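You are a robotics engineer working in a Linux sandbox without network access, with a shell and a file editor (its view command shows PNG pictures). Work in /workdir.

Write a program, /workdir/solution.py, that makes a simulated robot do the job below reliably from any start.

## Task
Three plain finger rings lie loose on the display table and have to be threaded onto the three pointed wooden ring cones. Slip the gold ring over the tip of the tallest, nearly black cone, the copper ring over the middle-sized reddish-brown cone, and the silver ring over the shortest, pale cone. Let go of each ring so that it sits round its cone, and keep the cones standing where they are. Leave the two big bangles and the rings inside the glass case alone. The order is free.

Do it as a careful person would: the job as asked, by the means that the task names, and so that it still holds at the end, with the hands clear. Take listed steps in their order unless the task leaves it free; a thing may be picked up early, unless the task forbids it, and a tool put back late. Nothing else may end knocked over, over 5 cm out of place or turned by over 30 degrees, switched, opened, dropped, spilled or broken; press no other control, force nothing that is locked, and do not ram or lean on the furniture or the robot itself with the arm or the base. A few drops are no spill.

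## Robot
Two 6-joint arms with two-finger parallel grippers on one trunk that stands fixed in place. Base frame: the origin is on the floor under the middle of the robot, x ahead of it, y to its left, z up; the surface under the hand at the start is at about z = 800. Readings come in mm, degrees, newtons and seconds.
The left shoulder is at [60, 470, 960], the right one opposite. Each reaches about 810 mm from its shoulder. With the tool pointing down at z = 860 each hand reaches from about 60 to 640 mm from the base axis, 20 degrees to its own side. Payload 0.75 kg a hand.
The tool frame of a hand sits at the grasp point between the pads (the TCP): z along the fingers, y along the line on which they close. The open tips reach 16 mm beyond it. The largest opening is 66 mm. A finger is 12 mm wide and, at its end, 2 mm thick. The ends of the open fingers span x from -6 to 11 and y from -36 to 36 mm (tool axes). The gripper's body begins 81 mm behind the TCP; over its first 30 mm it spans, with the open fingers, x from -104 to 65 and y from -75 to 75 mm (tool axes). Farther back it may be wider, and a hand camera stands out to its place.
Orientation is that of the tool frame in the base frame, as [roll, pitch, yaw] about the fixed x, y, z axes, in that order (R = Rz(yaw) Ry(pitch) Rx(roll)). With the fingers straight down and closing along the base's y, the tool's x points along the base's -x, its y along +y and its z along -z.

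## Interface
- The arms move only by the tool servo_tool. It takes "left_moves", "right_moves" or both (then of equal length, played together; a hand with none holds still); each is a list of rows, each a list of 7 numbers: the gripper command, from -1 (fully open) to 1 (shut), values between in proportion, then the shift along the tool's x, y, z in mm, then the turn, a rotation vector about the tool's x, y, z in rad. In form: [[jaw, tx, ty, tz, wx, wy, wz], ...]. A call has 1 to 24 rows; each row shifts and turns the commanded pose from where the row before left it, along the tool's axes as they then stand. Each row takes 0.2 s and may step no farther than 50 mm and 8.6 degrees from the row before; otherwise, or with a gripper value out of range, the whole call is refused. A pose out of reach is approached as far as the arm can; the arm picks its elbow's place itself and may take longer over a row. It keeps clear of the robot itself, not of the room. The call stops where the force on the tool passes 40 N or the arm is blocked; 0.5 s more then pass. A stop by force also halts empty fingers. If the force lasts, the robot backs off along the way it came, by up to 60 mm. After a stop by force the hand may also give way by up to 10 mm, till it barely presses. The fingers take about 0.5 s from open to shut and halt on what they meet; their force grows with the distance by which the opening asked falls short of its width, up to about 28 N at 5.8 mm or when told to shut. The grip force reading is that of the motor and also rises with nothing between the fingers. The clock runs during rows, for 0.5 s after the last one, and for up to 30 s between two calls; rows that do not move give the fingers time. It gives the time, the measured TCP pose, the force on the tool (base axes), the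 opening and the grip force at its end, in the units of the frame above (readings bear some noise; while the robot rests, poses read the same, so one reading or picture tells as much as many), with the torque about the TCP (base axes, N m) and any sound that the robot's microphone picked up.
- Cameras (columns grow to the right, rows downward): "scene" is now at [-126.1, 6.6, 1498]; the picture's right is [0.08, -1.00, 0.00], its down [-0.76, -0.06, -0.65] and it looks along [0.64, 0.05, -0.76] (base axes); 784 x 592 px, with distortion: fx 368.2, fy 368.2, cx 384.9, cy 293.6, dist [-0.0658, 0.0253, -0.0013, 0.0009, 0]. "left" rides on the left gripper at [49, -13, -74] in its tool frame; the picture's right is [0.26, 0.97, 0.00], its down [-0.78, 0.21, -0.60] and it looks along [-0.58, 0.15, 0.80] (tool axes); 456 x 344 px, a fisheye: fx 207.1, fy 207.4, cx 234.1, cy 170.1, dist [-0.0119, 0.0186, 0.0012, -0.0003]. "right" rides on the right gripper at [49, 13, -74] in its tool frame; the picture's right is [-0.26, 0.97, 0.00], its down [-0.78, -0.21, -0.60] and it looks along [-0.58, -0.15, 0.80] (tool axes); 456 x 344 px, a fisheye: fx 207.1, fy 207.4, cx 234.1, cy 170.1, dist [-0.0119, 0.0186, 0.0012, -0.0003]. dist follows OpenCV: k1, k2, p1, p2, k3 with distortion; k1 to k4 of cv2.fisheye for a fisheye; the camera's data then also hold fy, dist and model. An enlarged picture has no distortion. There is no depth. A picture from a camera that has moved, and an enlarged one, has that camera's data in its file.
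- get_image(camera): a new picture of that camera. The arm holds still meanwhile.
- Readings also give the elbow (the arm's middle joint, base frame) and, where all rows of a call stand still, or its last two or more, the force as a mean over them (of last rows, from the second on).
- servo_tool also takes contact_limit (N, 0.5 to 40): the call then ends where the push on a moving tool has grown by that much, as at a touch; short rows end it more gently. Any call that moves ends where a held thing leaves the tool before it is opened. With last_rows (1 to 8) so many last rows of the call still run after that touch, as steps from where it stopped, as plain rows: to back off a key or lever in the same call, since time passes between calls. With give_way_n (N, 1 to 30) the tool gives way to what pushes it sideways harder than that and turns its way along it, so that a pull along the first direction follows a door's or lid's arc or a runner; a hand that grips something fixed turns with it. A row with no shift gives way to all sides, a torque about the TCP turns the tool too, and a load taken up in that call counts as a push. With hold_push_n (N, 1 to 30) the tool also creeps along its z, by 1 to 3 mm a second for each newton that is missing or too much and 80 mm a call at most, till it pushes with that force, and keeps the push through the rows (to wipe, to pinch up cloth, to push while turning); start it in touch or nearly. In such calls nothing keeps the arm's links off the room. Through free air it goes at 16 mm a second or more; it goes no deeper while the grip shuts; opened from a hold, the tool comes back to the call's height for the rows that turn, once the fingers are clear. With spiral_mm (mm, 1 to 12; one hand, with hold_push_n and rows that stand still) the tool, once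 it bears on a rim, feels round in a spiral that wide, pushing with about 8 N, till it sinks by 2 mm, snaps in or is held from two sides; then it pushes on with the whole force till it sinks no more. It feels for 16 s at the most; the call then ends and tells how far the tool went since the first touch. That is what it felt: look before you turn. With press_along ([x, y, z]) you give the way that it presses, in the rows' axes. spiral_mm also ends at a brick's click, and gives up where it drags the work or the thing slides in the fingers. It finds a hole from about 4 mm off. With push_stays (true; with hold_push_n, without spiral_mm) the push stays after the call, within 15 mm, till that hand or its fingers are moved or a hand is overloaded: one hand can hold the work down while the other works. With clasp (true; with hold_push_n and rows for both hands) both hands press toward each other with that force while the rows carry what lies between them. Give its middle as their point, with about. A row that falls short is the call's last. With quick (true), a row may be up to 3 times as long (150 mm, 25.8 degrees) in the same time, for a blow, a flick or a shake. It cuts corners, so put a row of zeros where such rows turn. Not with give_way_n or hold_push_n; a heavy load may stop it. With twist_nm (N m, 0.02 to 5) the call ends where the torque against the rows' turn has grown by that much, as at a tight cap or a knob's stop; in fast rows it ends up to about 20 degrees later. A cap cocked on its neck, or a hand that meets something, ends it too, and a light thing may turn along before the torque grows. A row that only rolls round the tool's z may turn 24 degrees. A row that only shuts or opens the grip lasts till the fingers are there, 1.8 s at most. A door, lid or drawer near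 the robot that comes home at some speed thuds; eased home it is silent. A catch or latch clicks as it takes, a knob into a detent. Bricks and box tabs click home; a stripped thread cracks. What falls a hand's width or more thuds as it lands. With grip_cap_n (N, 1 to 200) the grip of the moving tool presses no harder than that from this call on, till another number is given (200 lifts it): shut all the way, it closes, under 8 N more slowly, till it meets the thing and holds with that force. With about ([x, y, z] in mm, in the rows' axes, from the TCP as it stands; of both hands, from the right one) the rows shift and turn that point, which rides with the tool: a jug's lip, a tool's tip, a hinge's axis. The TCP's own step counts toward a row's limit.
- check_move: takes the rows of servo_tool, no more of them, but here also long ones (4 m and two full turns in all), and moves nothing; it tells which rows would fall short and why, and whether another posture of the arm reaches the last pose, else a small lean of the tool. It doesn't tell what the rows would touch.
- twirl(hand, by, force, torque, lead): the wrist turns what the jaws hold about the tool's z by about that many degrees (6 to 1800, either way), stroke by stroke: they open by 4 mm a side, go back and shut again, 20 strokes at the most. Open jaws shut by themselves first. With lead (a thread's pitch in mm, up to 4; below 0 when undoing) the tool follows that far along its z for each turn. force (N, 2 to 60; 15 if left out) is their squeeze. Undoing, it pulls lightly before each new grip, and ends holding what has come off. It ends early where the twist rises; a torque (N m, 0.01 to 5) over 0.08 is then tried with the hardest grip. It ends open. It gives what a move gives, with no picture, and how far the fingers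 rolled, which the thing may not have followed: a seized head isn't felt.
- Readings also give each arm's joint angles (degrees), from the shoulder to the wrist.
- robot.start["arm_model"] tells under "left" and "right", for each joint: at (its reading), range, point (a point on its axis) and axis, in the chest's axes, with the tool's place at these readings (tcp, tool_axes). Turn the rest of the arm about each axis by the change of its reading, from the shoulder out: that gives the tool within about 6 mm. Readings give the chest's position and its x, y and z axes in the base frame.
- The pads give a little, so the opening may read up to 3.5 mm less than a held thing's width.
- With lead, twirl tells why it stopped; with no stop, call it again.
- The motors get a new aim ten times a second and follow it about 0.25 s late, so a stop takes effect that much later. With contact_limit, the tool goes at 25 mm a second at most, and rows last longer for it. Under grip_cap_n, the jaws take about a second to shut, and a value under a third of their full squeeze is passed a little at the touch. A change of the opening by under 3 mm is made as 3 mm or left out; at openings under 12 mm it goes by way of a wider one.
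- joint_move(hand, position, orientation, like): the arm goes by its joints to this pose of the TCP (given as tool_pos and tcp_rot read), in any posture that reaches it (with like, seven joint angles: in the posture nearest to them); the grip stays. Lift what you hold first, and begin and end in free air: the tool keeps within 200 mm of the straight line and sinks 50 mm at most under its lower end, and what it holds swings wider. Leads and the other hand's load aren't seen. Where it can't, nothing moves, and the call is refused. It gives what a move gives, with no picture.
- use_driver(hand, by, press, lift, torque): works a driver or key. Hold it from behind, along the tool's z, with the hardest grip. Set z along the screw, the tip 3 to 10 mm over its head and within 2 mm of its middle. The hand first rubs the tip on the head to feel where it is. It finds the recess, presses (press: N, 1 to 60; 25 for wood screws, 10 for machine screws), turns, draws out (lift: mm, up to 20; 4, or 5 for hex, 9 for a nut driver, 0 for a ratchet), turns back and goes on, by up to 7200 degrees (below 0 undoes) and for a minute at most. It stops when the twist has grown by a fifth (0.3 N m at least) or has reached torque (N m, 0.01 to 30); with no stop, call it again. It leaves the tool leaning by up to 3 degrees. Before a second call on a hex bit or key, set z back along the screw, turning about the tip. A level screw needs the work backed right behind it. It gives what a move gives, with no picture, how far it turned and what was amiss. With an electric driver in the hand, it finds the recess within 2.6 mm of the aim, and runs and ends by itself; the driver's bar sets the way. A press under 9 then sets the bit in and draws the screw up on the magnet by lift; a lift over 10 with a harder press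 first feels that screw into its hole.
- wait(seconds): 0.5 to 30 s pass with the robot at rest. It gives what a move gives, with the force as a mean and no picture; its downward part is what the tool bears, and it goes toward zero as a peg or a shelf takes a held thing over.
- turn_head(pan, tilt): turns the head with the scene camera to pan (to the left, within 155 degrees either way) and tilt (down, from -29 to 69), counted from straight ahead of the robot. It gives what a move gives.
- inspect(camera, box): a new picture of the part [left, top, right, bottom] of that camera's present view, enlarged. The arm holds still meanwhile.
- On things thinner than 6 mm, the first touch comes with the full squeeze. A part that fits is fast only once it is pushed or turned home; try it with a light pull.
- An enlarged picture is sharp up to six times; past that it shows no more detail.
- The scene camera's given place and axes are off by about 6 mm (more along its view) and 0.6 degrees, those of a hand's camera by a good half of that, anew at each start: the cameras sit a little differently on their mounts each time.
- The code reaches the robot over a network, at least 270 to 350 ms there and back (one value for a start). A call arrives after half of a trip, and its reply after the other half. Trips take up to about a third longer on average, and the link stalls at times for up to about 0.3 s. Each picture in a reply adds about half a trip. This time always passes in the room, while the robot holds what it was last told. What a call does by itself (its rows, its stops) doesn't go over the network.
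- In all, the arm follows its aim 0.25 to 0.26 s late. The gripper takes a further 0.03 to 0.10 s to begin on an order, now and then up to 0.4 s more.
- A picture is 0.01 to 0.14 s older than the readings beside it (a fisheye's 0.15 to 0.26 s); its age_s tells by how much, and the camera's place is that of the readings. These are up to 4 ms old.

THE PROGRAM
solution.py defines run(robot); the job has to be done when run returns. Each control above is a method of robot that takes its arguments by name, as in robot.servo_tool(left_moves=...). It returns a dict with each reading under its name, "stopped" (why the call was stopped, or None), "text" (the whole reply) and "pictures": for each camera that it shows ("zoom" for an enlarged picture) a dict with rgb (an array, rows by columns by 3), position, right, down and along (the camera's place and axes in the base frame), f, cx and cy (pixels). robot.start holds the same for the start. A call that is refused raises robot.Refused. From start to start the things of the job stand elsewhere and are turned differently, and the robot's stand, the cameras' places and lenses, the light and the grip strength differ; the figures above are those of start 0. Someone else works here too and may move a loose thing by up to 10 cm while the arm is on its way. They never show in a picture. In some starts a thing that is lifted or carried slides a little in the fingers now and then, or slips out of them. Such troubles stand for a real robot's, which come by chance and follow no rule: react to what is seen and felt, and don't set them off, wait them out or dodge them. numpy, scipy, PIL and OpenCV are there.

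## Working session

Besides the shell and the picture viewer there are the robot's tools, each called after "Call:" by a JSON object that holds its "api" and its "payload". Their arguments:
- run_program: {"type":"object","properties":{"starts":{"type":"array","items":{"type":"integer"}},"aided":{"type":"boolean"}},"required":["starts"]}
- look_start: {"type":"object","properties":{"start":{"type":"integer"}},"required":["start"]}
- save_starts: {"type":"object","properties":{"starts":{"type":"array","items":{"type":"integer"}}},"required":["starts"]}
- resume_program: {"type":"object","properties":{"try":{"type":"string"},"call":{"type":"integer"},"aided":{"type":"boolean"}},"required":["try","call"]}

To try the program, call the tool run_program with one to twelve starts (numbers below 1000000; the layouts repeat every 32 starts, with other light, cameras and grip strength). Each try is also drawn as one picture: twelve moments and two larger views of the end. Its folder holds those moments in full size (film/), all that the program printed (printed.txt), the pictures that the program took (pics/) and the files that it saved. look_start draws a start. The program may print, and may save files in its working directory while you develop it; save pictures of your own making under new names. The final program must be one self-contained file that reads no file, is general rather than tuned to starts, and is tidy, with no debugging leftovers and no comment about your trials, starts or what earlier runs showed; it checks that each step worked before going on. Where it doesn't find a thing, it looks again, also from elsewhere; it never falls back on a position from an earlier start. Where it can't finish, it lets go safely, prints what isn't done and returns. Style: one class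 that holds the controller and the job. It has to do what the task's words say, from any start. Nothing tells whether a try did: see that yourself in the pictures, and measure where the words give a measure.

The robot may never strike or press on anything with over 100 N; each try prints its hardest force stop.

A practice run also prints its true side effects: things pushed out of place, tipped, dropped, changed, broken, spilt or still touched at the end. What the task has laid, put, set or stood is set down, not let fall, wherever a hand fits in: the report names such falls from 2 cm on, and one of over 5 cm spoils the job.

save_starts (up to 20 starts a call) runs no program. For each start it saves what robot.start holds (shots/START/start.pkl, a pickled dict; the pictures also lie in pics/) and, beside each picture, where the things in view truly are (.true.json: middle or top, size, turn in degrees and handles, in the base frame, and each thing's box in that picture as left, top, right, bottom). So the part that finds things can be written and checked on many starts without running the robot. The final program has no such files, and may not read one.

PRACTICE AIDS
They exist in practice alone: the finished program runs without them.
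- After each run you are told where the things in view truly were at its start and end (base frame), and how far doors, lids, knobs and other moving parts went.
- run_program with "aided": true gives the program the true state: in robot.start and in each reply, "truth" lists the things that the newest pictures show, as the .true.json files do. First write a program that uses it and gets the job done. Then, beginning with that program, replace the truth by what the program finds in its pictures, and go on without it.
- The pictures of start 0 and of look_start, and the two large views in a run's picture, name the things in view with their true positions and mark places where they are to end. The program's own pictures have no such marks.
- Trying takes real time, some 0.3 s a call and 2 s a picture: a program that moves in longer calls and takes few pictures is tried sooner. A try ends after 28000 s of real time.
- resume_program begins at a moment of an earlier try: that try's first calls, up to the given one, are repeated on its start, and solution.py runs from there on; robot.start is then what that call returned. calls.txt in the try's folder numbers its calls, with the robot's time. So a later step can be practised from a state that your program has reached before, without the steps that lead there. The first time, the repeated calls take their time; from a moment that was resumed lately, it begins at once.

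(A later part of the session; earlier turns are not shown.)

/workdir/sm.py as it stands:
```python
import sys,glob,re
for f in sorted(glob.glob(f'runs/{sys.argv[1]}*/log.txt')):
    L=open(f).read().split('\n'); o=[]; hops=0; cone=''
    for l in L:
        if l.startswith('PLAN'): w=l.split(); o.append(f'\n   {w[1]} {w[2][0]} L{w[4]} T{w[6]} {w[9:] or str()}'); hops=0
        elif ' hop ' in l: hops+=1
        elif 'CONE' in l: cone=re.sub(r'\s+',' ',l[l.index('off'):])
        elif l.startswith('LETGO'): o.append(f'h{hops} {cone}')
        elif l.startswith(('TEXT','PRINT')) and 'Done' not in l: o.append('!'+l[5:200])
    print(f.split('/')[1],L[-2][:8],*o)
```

Call:
{"api": "run_program", "payload": {"starts": [25,26,29,30,31,32,33,34,35,36,37,59]}}

```text
start 25: the program ran to its end; ended at 330 s after 142 calls; force stops 0; side effects: none; picture: runs/020_start25/film.png
truly, at the start (base frame, mm): plain ring middle [342.0, 141.0, 802.0], turned 145.0 degrees; ring cone middle [380.0, 82.0, 842.0], turned 74.0 degrees; plain ring middle [259.0, -167.0, 802.0], turned -141.0 degrees; ring cone middle [280.0, -10.0, 835.0], turned 152.0 degrees; plain ring middle [323.0, -344.0, 802.0], turned -175.0 degrees; ring cone middle [386.0, -167.0, 825.0], turned -46.0 degrees; copper bangle middle [564.0, 100.0, 806.0], turned -90.0 degrees; jewellery tray middle [522.0, -210.0, 808.0], turned -90.0 degrees; silver bangle middle [564.0, 200.0, 806.0], turned -90.0 degrees
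truly, at the end (base frame, mm): plain ring middle [381.0, 82.0, 887.0], turned 142.0 degrees; ring cone middle [380.0, 82.0, 842.0], turned 74.0 degrees; plain ring middle [279.0, -11.0, 872.0], turned -133.0 degrees; ring cone middle [280.0, -10.0, 835.0], turned 152.0 degrees; plain ring middle [386.0, -167.0, 852.0], turned -172.0 degrees; ring cone middle [386.0, -167.0, 825.0], turned -46.0 degrees; sponge middle [520.0, -450.0, 816.0]; earring card middle [520.0, -580.0, 803.0], turned -96.0 degrees; ring box lid middle [569.0, 410.0, 829.0], turned -82.0 degrees; ring box middle [569.0, 410.0, 816.0], turned -82.0 degrees; ring box lid middle [569.0, 320.0, 829.0], turned -96.0 degrees; ring box middle [569.0, 320.0, 816.0], turned -96.0 degrees; card wallet middle [520.0, -710.0, 804.0], turned -83.0 degrees; jewellery tray middle [522.0, -210.0, 808.0], turned -90.0 degrees; silver bangle middle [564.0, 200.0, 806.0], turned -90.0 degrees
Trouble: the ring is not where it was seen.
Done: the silver ring is on its cone.
Done: the copper ring is on its cone.
Done: the gold ring is on its cone.

start 26: the program ran to its end; ended at 369 s after 173 calls; force stops 0; side effects: none; picture: runs/020_start26/film.png
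truly, at the start (base frame, mm): plain ring middle [272.0, 46.0, 802.0], turned -59.0 degrees; ring cone middle [401.0, 135.0, 842.0], turned -178.0 degrees; plain ring middle [262.0, -101.0, 802.0], turned -31.0 degrees; ring cone middle [380.0, -57.0, 835.0], turned 84.0 degrees; plain ring middle [371.0, -260.0, 802.0], turned -3.0 degrees; ring cone middle [427.0, -236.0, 825.0], turned -30.0 degrees; jewellery tray middle [522.0, -160.0, 808.0], turned -90.0 degrees; copper bangle middle [520.0, 96.0, 806.0], turned -90.0 degrees; silver bangle middle [520.0, 196.0, 806.0], turned -90.0 degrees; sponge middle [520.0, -400.0, 816.0]; ring box lid middle [525.0, 316.0, 829.0], turned -96.0 degrees; ring box middle [525.0, 316.0, 816.0], turned -96.0 degrees
truly, at the end (base frame, mm): plain ring middle [401.0, 135.0, 887.0], turned -43.0 degrees; ring cone middle [401.0, 135.0, 842.0], turned -178.0 degrees; plain ring middle [380.0, -57.0, 872.0], turned -45.0 degrees; ring cone middle [380.0, -57.0, 835.0], turned 84.0 degrees; plain ring middle [427.0, -236.0, 852.0], turned 2.0 degrees; ring cone middle [427.0, -236.0, 825.0], turned -30.0 degrees; ring box lid middle [525.0, 406.0, 829.0], turned -82.0 degrees; sponge middle [520.0, -400.0, 816.0]; ring box middle [525.0, 406.0, 816.0], turned -82.0 degrees; earring card middle [520.0, -530.0, 803.0], turned -96.0 degrees; ring box lid middle [525.0, 316.0, 829.0], turned -96.0 degrees; ring box middle [525.0, 316.0, 816.0], turned -96.0 degrees; card wallet middle [520.0, -660.0, 804.0], turned -83.0 degrees; silver bangle middle [520.0, 196.0, 806.0], turned -90.0 degrees
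Trouble: the ring is not where it was seen.
Done: the silver ring is on its cone.
Done: the copper ring is on its cone.
Done: the gold ring is on its cone.

start 29: the program ran to its end; ended at 296 s after 126 calls; force stops 0; side effects: none; picture: runs/020_start29/film.png
truly, at the start (base frame, mm): plain ring middle [282.0, 124.0, 802.0], turned -100.0 degrees; ring cone middle [391.0, 225.0, 842.0], turned -71.0 degrees; plain ring middle [323.0, -85.0, 802.0], turned -136.0 degrees; ring cone middle [271.0, -36.0, 835.0], turned 117.0 degrees; plain ring middle [367.0, -215.0, 802.0], turned -172.0 degrees; ring cone middle [389.0, -59.0, 825.0], turned 46.0 degrees; copper bangle middle [520.0, 116.0, 806.0], turned -90.0 degrees; silver bangle middle [520.0, 216.0, 806.0], turned -90.0 degrees; ring box lid middle [525.0, 336.0, 829.0], turned -96.0 degrees; ring box middle [525.0, 336.0, 816.0], turned -96.0 degrees; jewellery tray middle [522.0, -110.0, 808.0], turned -90.0 degrees; sponge middle [520.0, -350.0, 816.0]; ring box lid middle [525.0, 426.0, 829.0], turned -82.0 degrees; ring box middle [525.0, 426.0, 816.0], turned -82.0 degrees
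truly, at the end (base frame, mm): plain ring middle [391.0, 225.0, 887.0], turned -78.0 degrees; ring cone middle [391.0, 225.0, 842.0], turned -71.0 degrees; plain ring middle [270.0, -36.0, 872.0], turned 122.0 degrees; ring cone middle [271.0, -36.0, 835.0], turned 118.0 degrees; plain ring middle [389.0, -59.0, 852.0], turned -164.0 degrees; ring cone middle [389.0, -59.0, 825.0], turned 46.0 degrees; ring box lid middle [525.0, 426.0, 829.0], turned -82.0 degrees; ring box middle [525.0, 426.0, 816.0], turned -82.0 degrees; earring card middle [520.0, -480.0, 803.0], turned -96.0 degrees; ring box lid middle [525.0, 336.0, 829.0], turned -96.0 degrees; sponge middle [520.0, -350.0, 816.0]; ring box middle [525.0, 336.0, 816.0], turned -96.0 degrees; card wallet middle [520.0, -610.0, 804.0], turned -83.0 degrees; silver bangle middle [520.0, 216.0, 806.0], turned -90.0 degrees
Done: the silver ring is on its cone.
Done: the copper ring is on its cone.
Done: the gold ring is on its cone.

start 30: the program ran to its end; ended at 335 s after 138 calls; force stops 0; side effects: none; picture: runs/020_start30/film.png
truly, at the start (base frame, mm): plain ring middle [426.0, -26.0, 802.0], turned 153.0 degrees; ring cone middle [348.0, 35.0, 842.0], turned 177.0 degrees; plain ring middle [356.0, -100.0, 802.0], turned 44.0 degrees; ring cone middle [291.0, -61.0, 835.0], turned -156.0 degrees; plain ring middle [402.0, -273.0, 802.0], turned 161.0 degrees; ring cone middle [342.0, -179.0, 825.0], turned 116.0 degrees; copper bangle middle [520.0, 18.0, 806.0], turned -90.0 degrees; silver bangle middle [520.0, 118.0, 806.0], turned -90.0 degrees; ring box lid middle [525.0, 238.0, 829.0], turned -96.0 degrees; ring box middle [525.0, 238.0, 816.0], turned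 -96.0 degrees; jewellery tray middle [522.0, -210.0, 808.0], turned -90.0 degrees; ring box lid middle [525.0, 328.0, 829.0], turned -82.0 degrees; ring box middle [525.0, 328.0, 816.0], turned -82.0 degrees; sponge middle [520.0, -450.0, 816.0]; round palm bag middle [714.0, -19.0, 819.0], turned -90.0 degrees
truly, at the end (base frame, mm): plain ring middle [348.0, 36.0, 887.0], turned 137.0 degrees; ring cone middle [348.0, 35.0, 842.0], turned 177.0 degrees; plain ring middle [291.0, -62.0, 872.0], turned -17.0 degrees; ring cone middle [291.0, -61.0, 835.0], turned -156.0 degrees; plain ring middle [342.0, -179.0, 852.0], turned 178.0 degrees; ring cone middle [342.0, -179.0, 825.0], turned 116.0 degrees; sponge middle [520.0, -450.0, 816.0]; ring box lid middle [525.0, 328.0, 829.0], turned -82.0 degrees; earring card middle [520.0, -580.0, 803.0], turned -96.0 degrees; ring box middle [525.0, 328.0, 816.0], turned -82.0 degrees; ring box lid middle [525.0, 238.0, 829.0], turned -96.0 degrees; ring box middle [525.0, 238.0, 816.0], turned -96.0 degrees; card wallet middle [520.0, -710.0, 804.0], turned -83.0 degrees; jewellery tray middle [522.0, -210.0, 808.0], turned -90.0 degrees
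Trouble: the ring is not where it was seen.
Done: the silver ring is on its cone.
Done: the copper ring is on its cone.
Done: the gold ring is on its cone.

start 31: the program ran to its end; ended at 305 s after 132 calls; force stops 0; side effects: none; picture: runs/020_start31/film.png
truly, at the start (base frame, mm): plain ring middle [352.0, 157.0, 802.0], turned -13.0 degrees; ring cone middle [322.0, 288.0, 842.0], turned -177.0 degrees; plain ring middle [246.0, -176.0, 802.0], turned 119.0 degrees; ring cone middle [343.0, 70.0, 835.0], turned -76.0 degrees; plain ring middle [284.0, -325.0, 802.0], turned -165.0 degrees; ring cone middle [414.0, -137.0, 825.0], turned -127.0 degrees; copper bangle middle [457.0, 100.0, 806.0], turned -90.0 degrees; silver bangle middle [457.0, 200.0, 806.0], turned -90.0 degrees; jewellery tray middle [522.0, -210.0, 808.0], turned -90.0 degrees; ring box lid middle [462.0, 320.0, 829.0], turned -96.0 degrees; ring box middle [462.0, 320.0, 816.0], turned -96.0 degrees; ring box lid middle [462.0, 410.0, 829.0], turned -82.0 degrees; sponge middle [520.0, -450.0, 816.0]; ring box middle [462.0, 410.0, 816.0], turned -82.0 degrees; basket lid middle [750.0, -220.0, 863.0], turned -90.0 degrees; small basket middle [749.0, -227.0, 828.0], turned -90.0 degrees
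truly, at the end (base frame, mm): plain ring middle [321.0, 288.0, 887.0], turned 7.0 degrees; ring cone middle [322.0, 288.0, 842.0], turned -177.0 degrees; plain ring middle [342.0, 69.0, 872.0], turned 127.0 degrees; ring cone middle [343.0, 70.0, 835.0], turned -76.0 degrees; plain ring middle [414.0, -137.0, 852.0], turned -155.0 degrees; ring cone middle [414.0, -137.0, 825.0], turned -127.0 degrees; ring box lid middle [462.0, 410.0, 829.0], turned -82.0 degrees; ring box middle [462.0, 410.0, 816.0], turned -82.0 degrees; ring box lid middle [462.0, 320.0, 829.0], turned -96.0 degrees; sponge middle [520.0, -450.0, 816.0]; ring box middle [462.0, 320.0, 816.0], turned -96.0 degrees; earring card middle [520.0, -580.0, 803.0], turned -96.0 degrees; silver bangle middle [457.0, 200.0, 806.0], turned -90.0 degrees; card wallet middle [520.0, -710.0, 804.0], turned -83.0 degrees; jewellery tray middle [522.0, -210.0, 808.0], turned -90.0 degrees
Done: the silver ring is on its cone.
Done: the copper ring is on its cone.
Done: the gold ring is on its cone.

start 32: the program ran to its end; ended at 345 s after 145 calls; force stops 0; side effects: none; picture: runs/020_start32/film.png
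truly, at the start (base frame, mm): plain ring middle [277.0, 258.0, 802.0], turned 36.0 degrees; ring cone middle [253.0, 373.0, 842.0], turned 169.0 degrees; plain ring middle [374.0, 73.0, 802.0], turned -41.0 degrees; ring cone middle [395.0, 165.0, 835.0], turned 64.0 degrees; plain ring middle [354.0, -44.0, 802.0], turned 49.0 degrees; ring cone middle [448.0, 36.0, 825.0], turned 47.0 degrees; ring box lid middle [525.0, 490.0, 829.0], turned -96.0 degrees; silver bangle middle [520.0, 370.0, 806.0], turned -90.0 degrees; jewellery tray middle [522.0, -160.0, 808.0], turned -90.0 degrees; ring box middle [525.0, 490.0, 816.0], turned -96.0 degrees; copper bangle middle [520.0, 270.0, 806.0], turned -90.0 degrees; ring box lid middle [525.0, 580.0, 829.0], turned -82.0 degrees; ring box middle [525.0, 580.0, 816.0], turned -82.0 degrees; round palm bag middle [714.0, 31.0, 819.0], turned -90.0 degrees; sandal middle [756.0, 362.0, 855.0], turned -85.0 degrees
truly, at the end (base frame, mm): plain ring middle [252.0, 373.0, 887.0], turned 54.0 degrees; ring cone middle [253.0, 373.0, 842.0], turned 169.0 degrees; plain ring middle [396.0, 165.0, 872.0], turned -31.0 degrees; ring cone middle [395.0, 165.0, 835.0], turned 64.0 degrees; plain ring middle [448.0, 36.0, 852.0], turned 89.0 degrees; ring cone middle [448.0, 36.0, 825.0], turned 47.0 degrees; ring box lid middle [525.0, 490.0, 829.0], turned -96.0 degrees; sponge middle [520.0, -400.0, 816.0]; earring card middle [520.0, -530.0, 803.0], turned -96.0 degrees; ring box middle [525.0, 490.0, 816.0], turned -96.0 degrees; ring box lid middle [525.0, 580.0, 829.0], turned -82.0 degrees; silver bangle middle [520.0, 370.0, 806.0], turned -90.0 degrees; ring box middle [525.0, 580.0, 816.0], turned -82.0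 degrees; card wallet middle [520.0, -660.0, 804.0], turned -83.0 degrees; copper bangle middle [520.0, 270.0, 806.0], turned -90.0 degrees
Trouble: the ring is not where it was seen.
Done: the silver ring is on its cone.
Done: the copper ring is on its cone.
Done: the gold ring is on its cone.

start 33: the program ran to its end; ended at 294 s after 135 calls; force stops 0; side effects: none; picture: runs/020_start33/film.png
truly, at the start (base frame, mm): plain ring middle [392.0, 51.0, 802.0], turned 147.0 degrees; ring cone middle [434.0, 241.0, 842.0], turned 177.0 degrees; plain ring middle [265.0, 6.0, 802.0], turned -33.0 degrees; ring cone middle [477.0, -19.0, 835.0], turned 88.0 degrees; plain ring middle [253.0, -114.0, 802.0], turned -100.0 degrees; ring cone middle [281.0, -232.0, 825.0], turned 137.0 degrees; copper bangle middle [520.0, 78.0, 806.0], turned -90.0 degrees; silver bangle middle [520.0, 178.0, 806.0], turned -90.0 degrees; ring box lid middle [525.0, 298.0, 829.0], turned -96.0 degrees; jewellery tray middle [522.0, -160.0, 808.0], turned -90.0 degrees; ring box middle [525.0, 298.0, 816.0], turned -96.0 degrees; ring box lid middle [525.0, 388.0, 829.0], turned -82.0 degrees; sponge middle [520.0, -400.0, 816.0]; ring box middle [525.0, 388.0, 816.0], turned -82.0 degrees
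truly, at the end (base frame, mm): plain ring middle [434.0, 241.0, 887.0], turned 155.0 degrees; ring cone middle [434.0, 241.0, 842.0], turned 177.0 degrees; plain ring middle [476.0, -19.0, 872.0], turned -62.0 degrees; ring cone middle [477.0, -19.0, 835.0], turned 88.0 degrees; plain ring middle [280.0, -232.0, 852.0], turned -102.0 degrees; ring cone middle [281.0, -232.0, 825.0], turned 137.0 degrees; ring box lid middle [525.0, 388.0, 829.0], turned -82.0 degrees; sponge middle [520.0, -400.0, 816.0]; ring box middle [525.0, 388.0, 816.0], turned -82.0 degrees; earring card middle [520.0, -530.0, 803.0], turned -96.0 degrees; ring box lid middle [525.0, 298.0, 829.0], turned -96.0 degrees; ring box middle [525.0, 298.0, 816.0], turned -96.0 degrees; card wallet middle [520.0, -660.0, 804.0], turned -83.0 degrees; silver bangle middle [520.0, 178.0, 806.0], turned -90.0 degrees
Done: the silver ring is on its cone.
Done: the copper ring is on its cone.
Done: the gold ring is on its cone.

start 34: the program ran to its end; ended at 288 s after 125 calls; force stops 0; side effects: none; picture: runs/020_start34/film.png
truly, at the start (base frame, mm): plain ring middle [380.0, 155.0, 802.0], turned -53.0 degrees; ring cone middle [401.0, 22.0, 842.0], turned 133.0 degrees; plain ring middle [249.0, -127.0, 802.0], turned -42.0 degrees; ring cone middle [387.0, -48.0, 835.0], turned 25.0 degrees; plain ring middle [290.0, -374.0, 802.0], turned 61.0 degrees; ring cone middle [403.0, -223.0, 825.0], turned -149.0 degrees; copper bangle middle [520.0, 60.0, 806.0], turned -90.0 degrees; jewellery tray middle [522.0, -160.0, 808.0], turned -90.0 degrees; sponge middle [520.0, -400.0, 816.0]; silver bangle middle [520.0, 160.0, 806.0], turned -90.0 degrees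; ring box lid middle [525.0, 280.0, 829.0], turned -96.0 degrees; ring box middle [525.0, 280.0, 816.0], turned -96.0 degrees; earring card middle [520.0, -530.0, 803.0], turned -96.0 degrees
truly, at the end (base frame, mm): plain ring middle [400.0, 22.0, 887.0], turned -59.0 degrees; ring cone middle [401.0, 22.0, 842.0], turned 133.0 degrees; plain ring middle [387.0, -49.0, 872.0], turned -52.0 degrees; ring cone middle [387.0, -48.0, 835.0], turned 25.0 degrees; plain ring middle [402.0, -223.0, 852.0], turned 71.0 degrees; ring cone middle [403.0, -223.0, 825.0], turned -149.0 degrees; sponge middle [520.0, -400.0, 816.0]; ring box lid middle [525.0, 370.0, 829.0], turned -82.0 degrees; earring card middle [520.0, -530.0, 803.0], turned -96.0 degrees; ring box middle [525.0, 370.0, 816.0], turned -82.0 degrees; ring box lid middle [525.0, 280.0, 829.0], turned -96.0 degrees; ring box middle [525.0, 280.0, 816.0], turned -96.0 degrees; card wallet middle [520.0, -660.0, 804.0], turned -83.0 degrees
Done: the silver ring is on its cone.
Done: the copper ring is on its cone.
Done: the gold ring is on its cone.

start 35: the program ran to its end; ended at 357 s after 152 calls; force stops 0; side effects: none; picture: runs/020_start35/film.png
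truly, at the start (base frame, mm): plain ring middle [274.0, 242.0, 802.0], turned 107.0 degrees; ring cone middle [381.0, 353.0, 842.0], turned -38.0 degrees; plain ring middle [276.0, 30.0, 802.0], turned 84.0 degrees; ring cone middle [403.0, 167.0, 835.0], turned -73.0 degrees; plain ring middle [289.0, -29.0, 802.0], turned 73.0 degrees; ring cone middle [390.0, 53.0, 825.0], turned 123.0 degrees; jewellery tray middle [522.0, -110.0, 808.0], turned -90.0 degrees; ring box lid middle [575.0, 420.0, 829.0], turned -96.0 degrees; ring box middle [575.0, 420.0, 816.0], turned -96.0 degrees; ring box lid middle [575.0, 510.0, 829.0], turned -82.0 degrees; ring box middle [575.0, 510.0, 816.0], turned -82.0 degrees; silver bangle middle [570.0, 300.0, 806.0], turned -90.0 degrees; copper bangle middle [570.0, 200.0, 806.0], turned -90.0 degrees; sponge middle [520.0, -350.0, 816.0]; sandal middle [756.0, 412.0, 855.0], turned -85.0 degrees; round palm bag middle [714.0, 81.0, 819.0], turned -90.0 degrees
truly, at the end (base frame, mm): plain ring middle [381.0, 353.0, 887.0], turned 134.0 degrees; ring cone middle [381.0, 353.0, 842.0], turned -38.0 degrees; plain ring middle [403.0, 166.0, 872.0], turned 103.0 degrees; ring cone middle [403.0, 167.0, 835.0], turned -73.0 degrees; plain ring middle [390.0, 54.0, 852.0], turned 90.0 degrees; ring cone middle [390.0, 53.0, 825.0], turned 123.0 degrees; earring card middle [520.0, -480.0, 803.0], turned -96.0 degrees; sponge middle [520.0, -350.0, 816.0]; ring box lid middle [575.0, 510.0, 829.0], turned -82.0 degrees; ring box lid middle [575.0, 420.0, 829.0], turned -96.0 degrees; card wallet middle [520.0, -610.0, 804.0], turned -83.0 degrees; ring box middle [575.0, 510.0, 816.0], turned -82.0 degrees; ring box middle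 [575.0, 420.0, 816.0], turned -96.0 degrees; silver bangle middle [570.0, 300.0, 806.0], turned -90.0 degrees
Trouble: the ring is not where it was seen.
Done: the silver ring is on its cone.
Done: the copper ring is on its cone.
Done: the gold ring is on its cone.

start 36: the program ran to its end; ended at 297 s after 130 calls; force stops 0; side effects: none; picture: runs/020_start36/film.png
truly, at the start (base frame, mm): plain ring middle [269.0, 99.0, 802.0], turned -171.0 degrees; ring cone middle [350.0, 256.0, 842.0], turned 43.0 degrees; plain ring middle [260.0, -165.0, 802.0], turned 124.0 degrees; ring cone middle [288.0, -18.0, 835.0], turned -24.0 degrees; plain ring middle [257.0, -316.0, 802.0], turned 85.0 degrees; ring cone middle [393.0, -133.0, 825.0], turned 131.0 degrees; copper bangle middle [467.0, 100.0, 806.0], turned -90.0 degrees; silver bangle middle [467.0, 200.0, 806.0], turned -90.0 degrees; jewellery tray middle [522.0, -210.0, 808.0], turned -90.0 degrees; ring box lid middle [472.0, 320.0, 829.0], turned -96.0 degrees; ring box middle [472.0, 320.0, 816.0], turned -96.0 degrees; ring box lid middle [472.0, 410.0, 829.0], turned -82.0 degrees; sponge middle [520.0, -450.0, 816.0]; ring box middle [472.0, 410.0, 816.0], turned -82.0 degrees
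truly, at the end (base frame, mm): plain ring middle [349.0, 255.0, 887.0], turned -147.0 degrees; ring cone middle [350.0, 256.0, 842.0], turned 43.0 degrees; plain ring middle [287.0, -19.0, 872.0], turned 135.0 degrees; ring cone middle [288.0, -18.0, 835.0], turned -24.0 degrees; plain ring middle [393.0, -133.0, 852.0], turned 92.0 degrees; ring cone middle [393.0, -133.0, 825.0], turned 131.0 degrees; ring box lid middle [472.0, 410.0, 829.0], turned -82.0 degrees; ring box middle [472.0, 410.0, 816.0], turned -82.0 degrees; ring box lid middle [472.0, 320.0, 829.0], turned -96.0 degrees; sponge middle [520.0, -450.0, 816.0]; ring box middle [472.0, 320.0, 816.0], turned -96.0 degrees; earring card middle [520.0, -580.0, 803.0], turned -96.0 degrees; silver bangle middle [467.0, 200.0, 806.0], turned -90.0 degrees; card wallet middle [520.0, -710.0, 804.0], turned -83.0 degrees; jewellery tray middle [522.0, -210.0, 808.0], turned -90.0 degrees
Done: the silver ring is on its cone.
Done: the copper ring is on its cone.
Done: the gold ring is on its cone.

start 37: the program ran to its end; ended at 351 s after 151 calls; force stops 0; side effects: none; picture: runs/020_start37/film.png
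truly, at the start (base frame, mm): plain ring middle [339.0, -24.0, 802.0], turned -138.0 degrees; ring cone middle [354.0, 35.0, 842.0], turned -1.0 degrees; plain ring middle [312.0, -143.0, 802.0], turned -108.0 degrees; ring cone middle [401.0, -85.0, 835.0], turned -17.0 degrees; plain ring middle [415.0, -339.0, 802.0], turned 158.0 degrees; ring cone middle [408.0, -228.0, 825.0], turned -156.0 degrees; copper bangle middle [570.0, 53.0, 806.0], turned -90.0 degrees; sponge middle [570.0, -350.0, 816.0]; silver bangle middle [570.0, 153.0, 806.0], turned -90.0 degrees; jewellery tray middle [572.0, -110.0, 808.0], turned -90.0 degrees; earring card middle [570.0, -480.0, 803.0], turned -96.0 degrees; ring box lid middle [575.0, 273.0, 829.0], turned -96.0 degrees; ring box middle [575.0, 273.0, 816.0], turned -96.0 degrees; card wallet middle [570.0, -610.0, 804.0], turned -83.0 degrees; bead brooch middle [760.0, -377.0, 813.0], turned -90.0 degrees; ring box lid middle [575.0, 363.0, 829.0], turned -82.0 degrees
truly, at the end (base frame, mm): plain ring middle [354.0, 35.0, 887.0], turned -145.0 degrees; ring cone middle [354.0, 35.0, 842.0], turned -1.0 degrees; plain ring middle [402.0, -85.0, 872.0], turned -122.0 degrees; ring cone middle [401.0, -85.0, 835.0], turned -18.0 degrees; plain ring middle [408.0, -228.0, 852.0], turned 179.0 degrees; ring cone middle [408.0, -228.0, 825.0], turned -156.0 degrees; ring box lid middle [575.0, 363.0, 829.0], turned -82.0 degrees; earring card middle [570.0, -480.0, 803.0], turned -96.0 degrees; ring box middle [575.0, 363.0, 816.0], turned -82.0 degrees; sponge middle [570.0, -350.0, 816.0]; card wallet middle [570.0, -610.0, 804.0], turned -83.0 degrees; ring box lid middle [575.0, 273.0, 829.0], turned -96.0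 degrees; ring box middle [575.0, 273.0, 816.0], turned -96.0 degrees
truly, parts that move: long glass case lid turns from 0 (shut) to 105 (open) degrees: -0 at the start, -0 to -0 on the way, -0 at the end
Trouble: the ring is not where it was seen.
Done: the silver ring is on its cone.
Done: the copper ring is on its cone.
Done: the gold ring is on its cone.

start 59: the program ran to its end; ended at 308 s after 132 calls; force stops 0; side effects: none; picture: runs/020_start59/film.png
truly, at the start (base frame, mm): plain ring middle [366.0, 0.0, 802.0], turned -175.0 degrees; ring cone middle [307.0, 128.0, 842.0], turned -165.0 degrees; plain ring middle [313.0, -113.0, 802.0], turned -149.0 degrees; ring cone middle [355.0, 70.0, 835.0], turned 169.0 degrees; plain ring middle [433.0, -246.0, 802.0], turned 54.0 degrees; ring cone middle [269.0, -292.0, 825.0], turned -105.0 degrees; copper bangle middle [520.0, 73.0, 806.0], turned -90.0 degrees; sponge middle [520.0, -400.0, 816.0]; silver bangle middle [520.0, 173.0, 806.0], turned -90.0 degrees; jewellery tray middle [522.0, -160.0, 808.0], turned -90.0 degrees; earring card middle [520.0, -530.0, 803.0], turned -96.0 degrees; ring box lid middle [525.0, 293.0, 829.0], turned -96.0 degrees; ring box middle [525.0, 293.0, 816.0], turned -96.0 degrees; bead brooch middle [710.0, -427.0, 813.0], turned -90.0 degrees; ring box lid middle [525.0, 383.0, 829.0], turned -82.0 degrees; round palm bag middle [714.0, 31.0, 819.0], turned -90.0 degrees
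truly, at the end (base frame, mm): plain ring middle [306.0, 128.0, 887.0], turned -163.0 degrees; ring cone middle [307.0, 128.0, 842.0], turned -165.0 degrees; plain ring middle [355.0, 69.0, 872.0], turned -144.0 degrees; ring cone middle [355.0, 70.0, 835.0], turned 169.0 degrees; plain ring middle [269.0, -292.0, 852.0], turned 67.0 degrees; ring cone middle [269.0, -292.0, 825.0], turned -105.0 degrees; ring box lid middle [525.0, 383.0, 829.0], turned -82.0 degrees; sponge middle [520.0, -400.0, 816.0]; earring card middle [520.0, -530.0, 803.0], turned -96.0 degrees; ring box middle [525.0, 383.0, 816.0], turned -82.0 degrees; ring box lid middle [525.0, 293.0, 829.0], turned -96.0 degrees; ring box middle [525.0, 293.0, 816.0], turned -96.0 degrees; card wallet middle [520.0, -660.0, 804.0], turned -83.0 degrees; silver bangle middle [520.0, 173.0, 806.0], turned -90.0 degrees; jewellery tray middle [522.0, -160.0, 808.0], turned -90.0 degrees
Done: the silver ring is on its cone.
Done: the copper ring is on its cone.
Done: the gold ring is on its cone.
```

```bash
cd /workdir && python sm.py 020 | head -150
```

```text
020_start25 cpu 78.7 
   silver r L0 T-0  ! Trouble: the ring is not where it was seen. 
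   copper r L0 T0  h4 off [-0.9 -0.4 -0.3] held [-1. -0. -2.7] [-0. 0.3] 
   gold l L15 T0  h2 off [0.8 0.1 0. ] held [ 0.9 0.1 -1.3] [ 0.2 -0.2] 
   silver r L0 T0  h2 off [ 0.5 -0.3 -0.3] held [ 0.1 -0.1 -4.1] [0.1 0.1]
020_start26 cpu 80.0 
   silver r L0 T-10  h2 off [ 0.5 -0.1 -0.3] held [ 0.8 -0.1 -2.2] [-0. 0.1] 
   copper r L0 T0  ! Trouble: the ring is not where it was seen. 
   gold l L0 T0  h3 off [-0.3 0.6 -0.1] held [ 1.5 0.1 -2.2] [0.9 0.5] 
   copper r L0 T0  h2 off [-0. -0.1 -0.3] held [ 0.1 -0.1 -3.5] [0.2 0. ]
020_start29 cpu 70.4 
   silver r L0 T0  h3 off [ 0.5 -0.1 -0.2] held [ 1.9 -0.1 -2. ] [0.2 0.4] 
   copper r L0 T110  h3 off [-0.4 -0.3 -0.3] held [ 0.1 -0.1 -1.8] [-0.1 0.4] 
   gold l L0 T0  h2 off [ 0.1 -0.2 -0.3] held [ 0.3 0.1 -2.5] [0.2 0.7]
020_start30 cpu 74.1 
   silver r L0 T0  ! Trouble: the ring is not where it was seen. 
   copper r L0 T70  h3 off [ 0.3 -0.6 -0.3] held [-0.4 -0.1 -2.2] [0.9 0.4] 
   gold r L15 T20  h2 off [ 0.5 0.7 -0.1] held [ 1.4 -0. -1.3] [-0.1 0.4] 
   silver r L0 T-10  h2 off [-0.2 -0. -0.3] held [ 0.5 -0.1 -2.8] [ 0. -0.]
020_start31 cpu 71.5 
   silver r L0 T0  h3 off [0.4 0.3 0.2] held [ 0.7 -0.1 -3. ] [-0. -0.] 
   copper r L20 T0  h6 off [-0.8 -0.9 -0.3] held [ 1.5 0. -2.7] [0.3 0.9] 
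   gold l L0 T-10  h2 off [-0.6 0.5 -0.3] held [-0.4 0.1 -3.2] [ 0. -0.]
020_start32 cpu 75.4 
   silver l L20 T0  ! Trouble: the ring is not where it was seen. 
   copper l L0 T0  h2 off [ 0.7 0.2 -0.3] held [ 0.8 0.1 -2.3] [-1.4 0.8] 
   gold l L0 T0  h2 off [-0.6 0.3 -0.3] held [-1. 0.2 -2.9] [-0.1 0.1] 
   silver l L20 T0  h4 off [ 0.2 -0. -0.2] held [ 4.6 0.2 -5.7] [ 0.2 -0.2]
020_start33 cpu 59.8 
   silver r L0 T0  h2 off [-0.9 0.3 -0.3] held [ 0.5 -0. -2.7] [0.2 0.2] 
   copper r L20 T0  h2 off [-0.7 0.4 -0.1] held [ 2.3 -0. -1.4] [0.9 1.1] 
   gold l L5 T0  h3 off [-0.3 -0. 0.1] held [ 0.6 0.2 -3.6] [0.3 0.1]
020_start34 cpu 63.7 
   silver r L0 T0  h2 off [-0.8 0.3 -0.3] held [ 1. -0.1 -3.7] [-0.1 0.1] 
   copper r L0 T-0  h3 off [ 0. -0.4 -0.3] held [ 1. -0. -4.] [0.1 0.3] 
   gold l L10 T0  h2 off [-0.5 0.7 -0. ] held [ 0.8 0.1 -2.8] [ 0.2 -0.4]
020_start35 cpu 86.7 
   silver l L5 T0  ! Trouble: the ring is not where it was seen. 
   copper l L0 T0  h2 off [ 0.1 -0.9 -0.3] held [ 2. 0.1 -2.8] [ 0.1 -0.2] 
   gold l L0 T-0  h3 off [ 0. 0.1 -0.1] held [-0.3 0.1 -2.4] [-1.6 1.3] 
   silver l L20 T0  h2 off [ 0.6 0.5 -0.3] held [ 2.4 0.1 -1.8] [-0. -0.3]
020_start36 cpu 67.7 
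   silver r L0 T0  h2 off [ 0.1 0.2 -0.3] held [-1. -0.2 -1.6] [0.2 0.3] 
   copper r L0 T0  h3 off [-0.5 -0.5 -0.2] held [ 2.2 -0.2 -1.6] [ 0.8 -0.1] 
   gold l L0 T0  h2 off [-0.6 -0.9 0.2] held [ 1. 0.1 -2.2] [-0.4 2.2]
020_start37 cpu 75.9 
   silver r L0 T0  h2 off [-0.3 -0.4 -0.3] held [ 1.6 -0.2 -2.9] [0.3 0.3] 
   copper r L0 T10  h4 off [ 0.8 -0.3 0.2] held [ 0.7 -0.1 -3.4] [0.3 0.3] 
   gold r L15 T-10  ! Trouble: the ring is not where it was seen. 
   gold r L20 T0  h3 off [-0.6 -0.6 0.3] held [ 2.1 -0.1 -4.5] [-0.2 0.4]
020_start59 cpu 65.1 
   silver r L0 T0  h2 off [-0. 0. -0.3] held [-1.1 0. -2.4] [-0.1 0.1] 
   copper r L20 T0  h5 off [-0.2 -0.4 -0. ] held [ 1.3 0.1 -1.2] [0.8 0.3] 
   gold r L25 T0  h3 off [-0.5 0.4 0.7] held [ 1.6 0. -1.7] [0.4 0.7]
```

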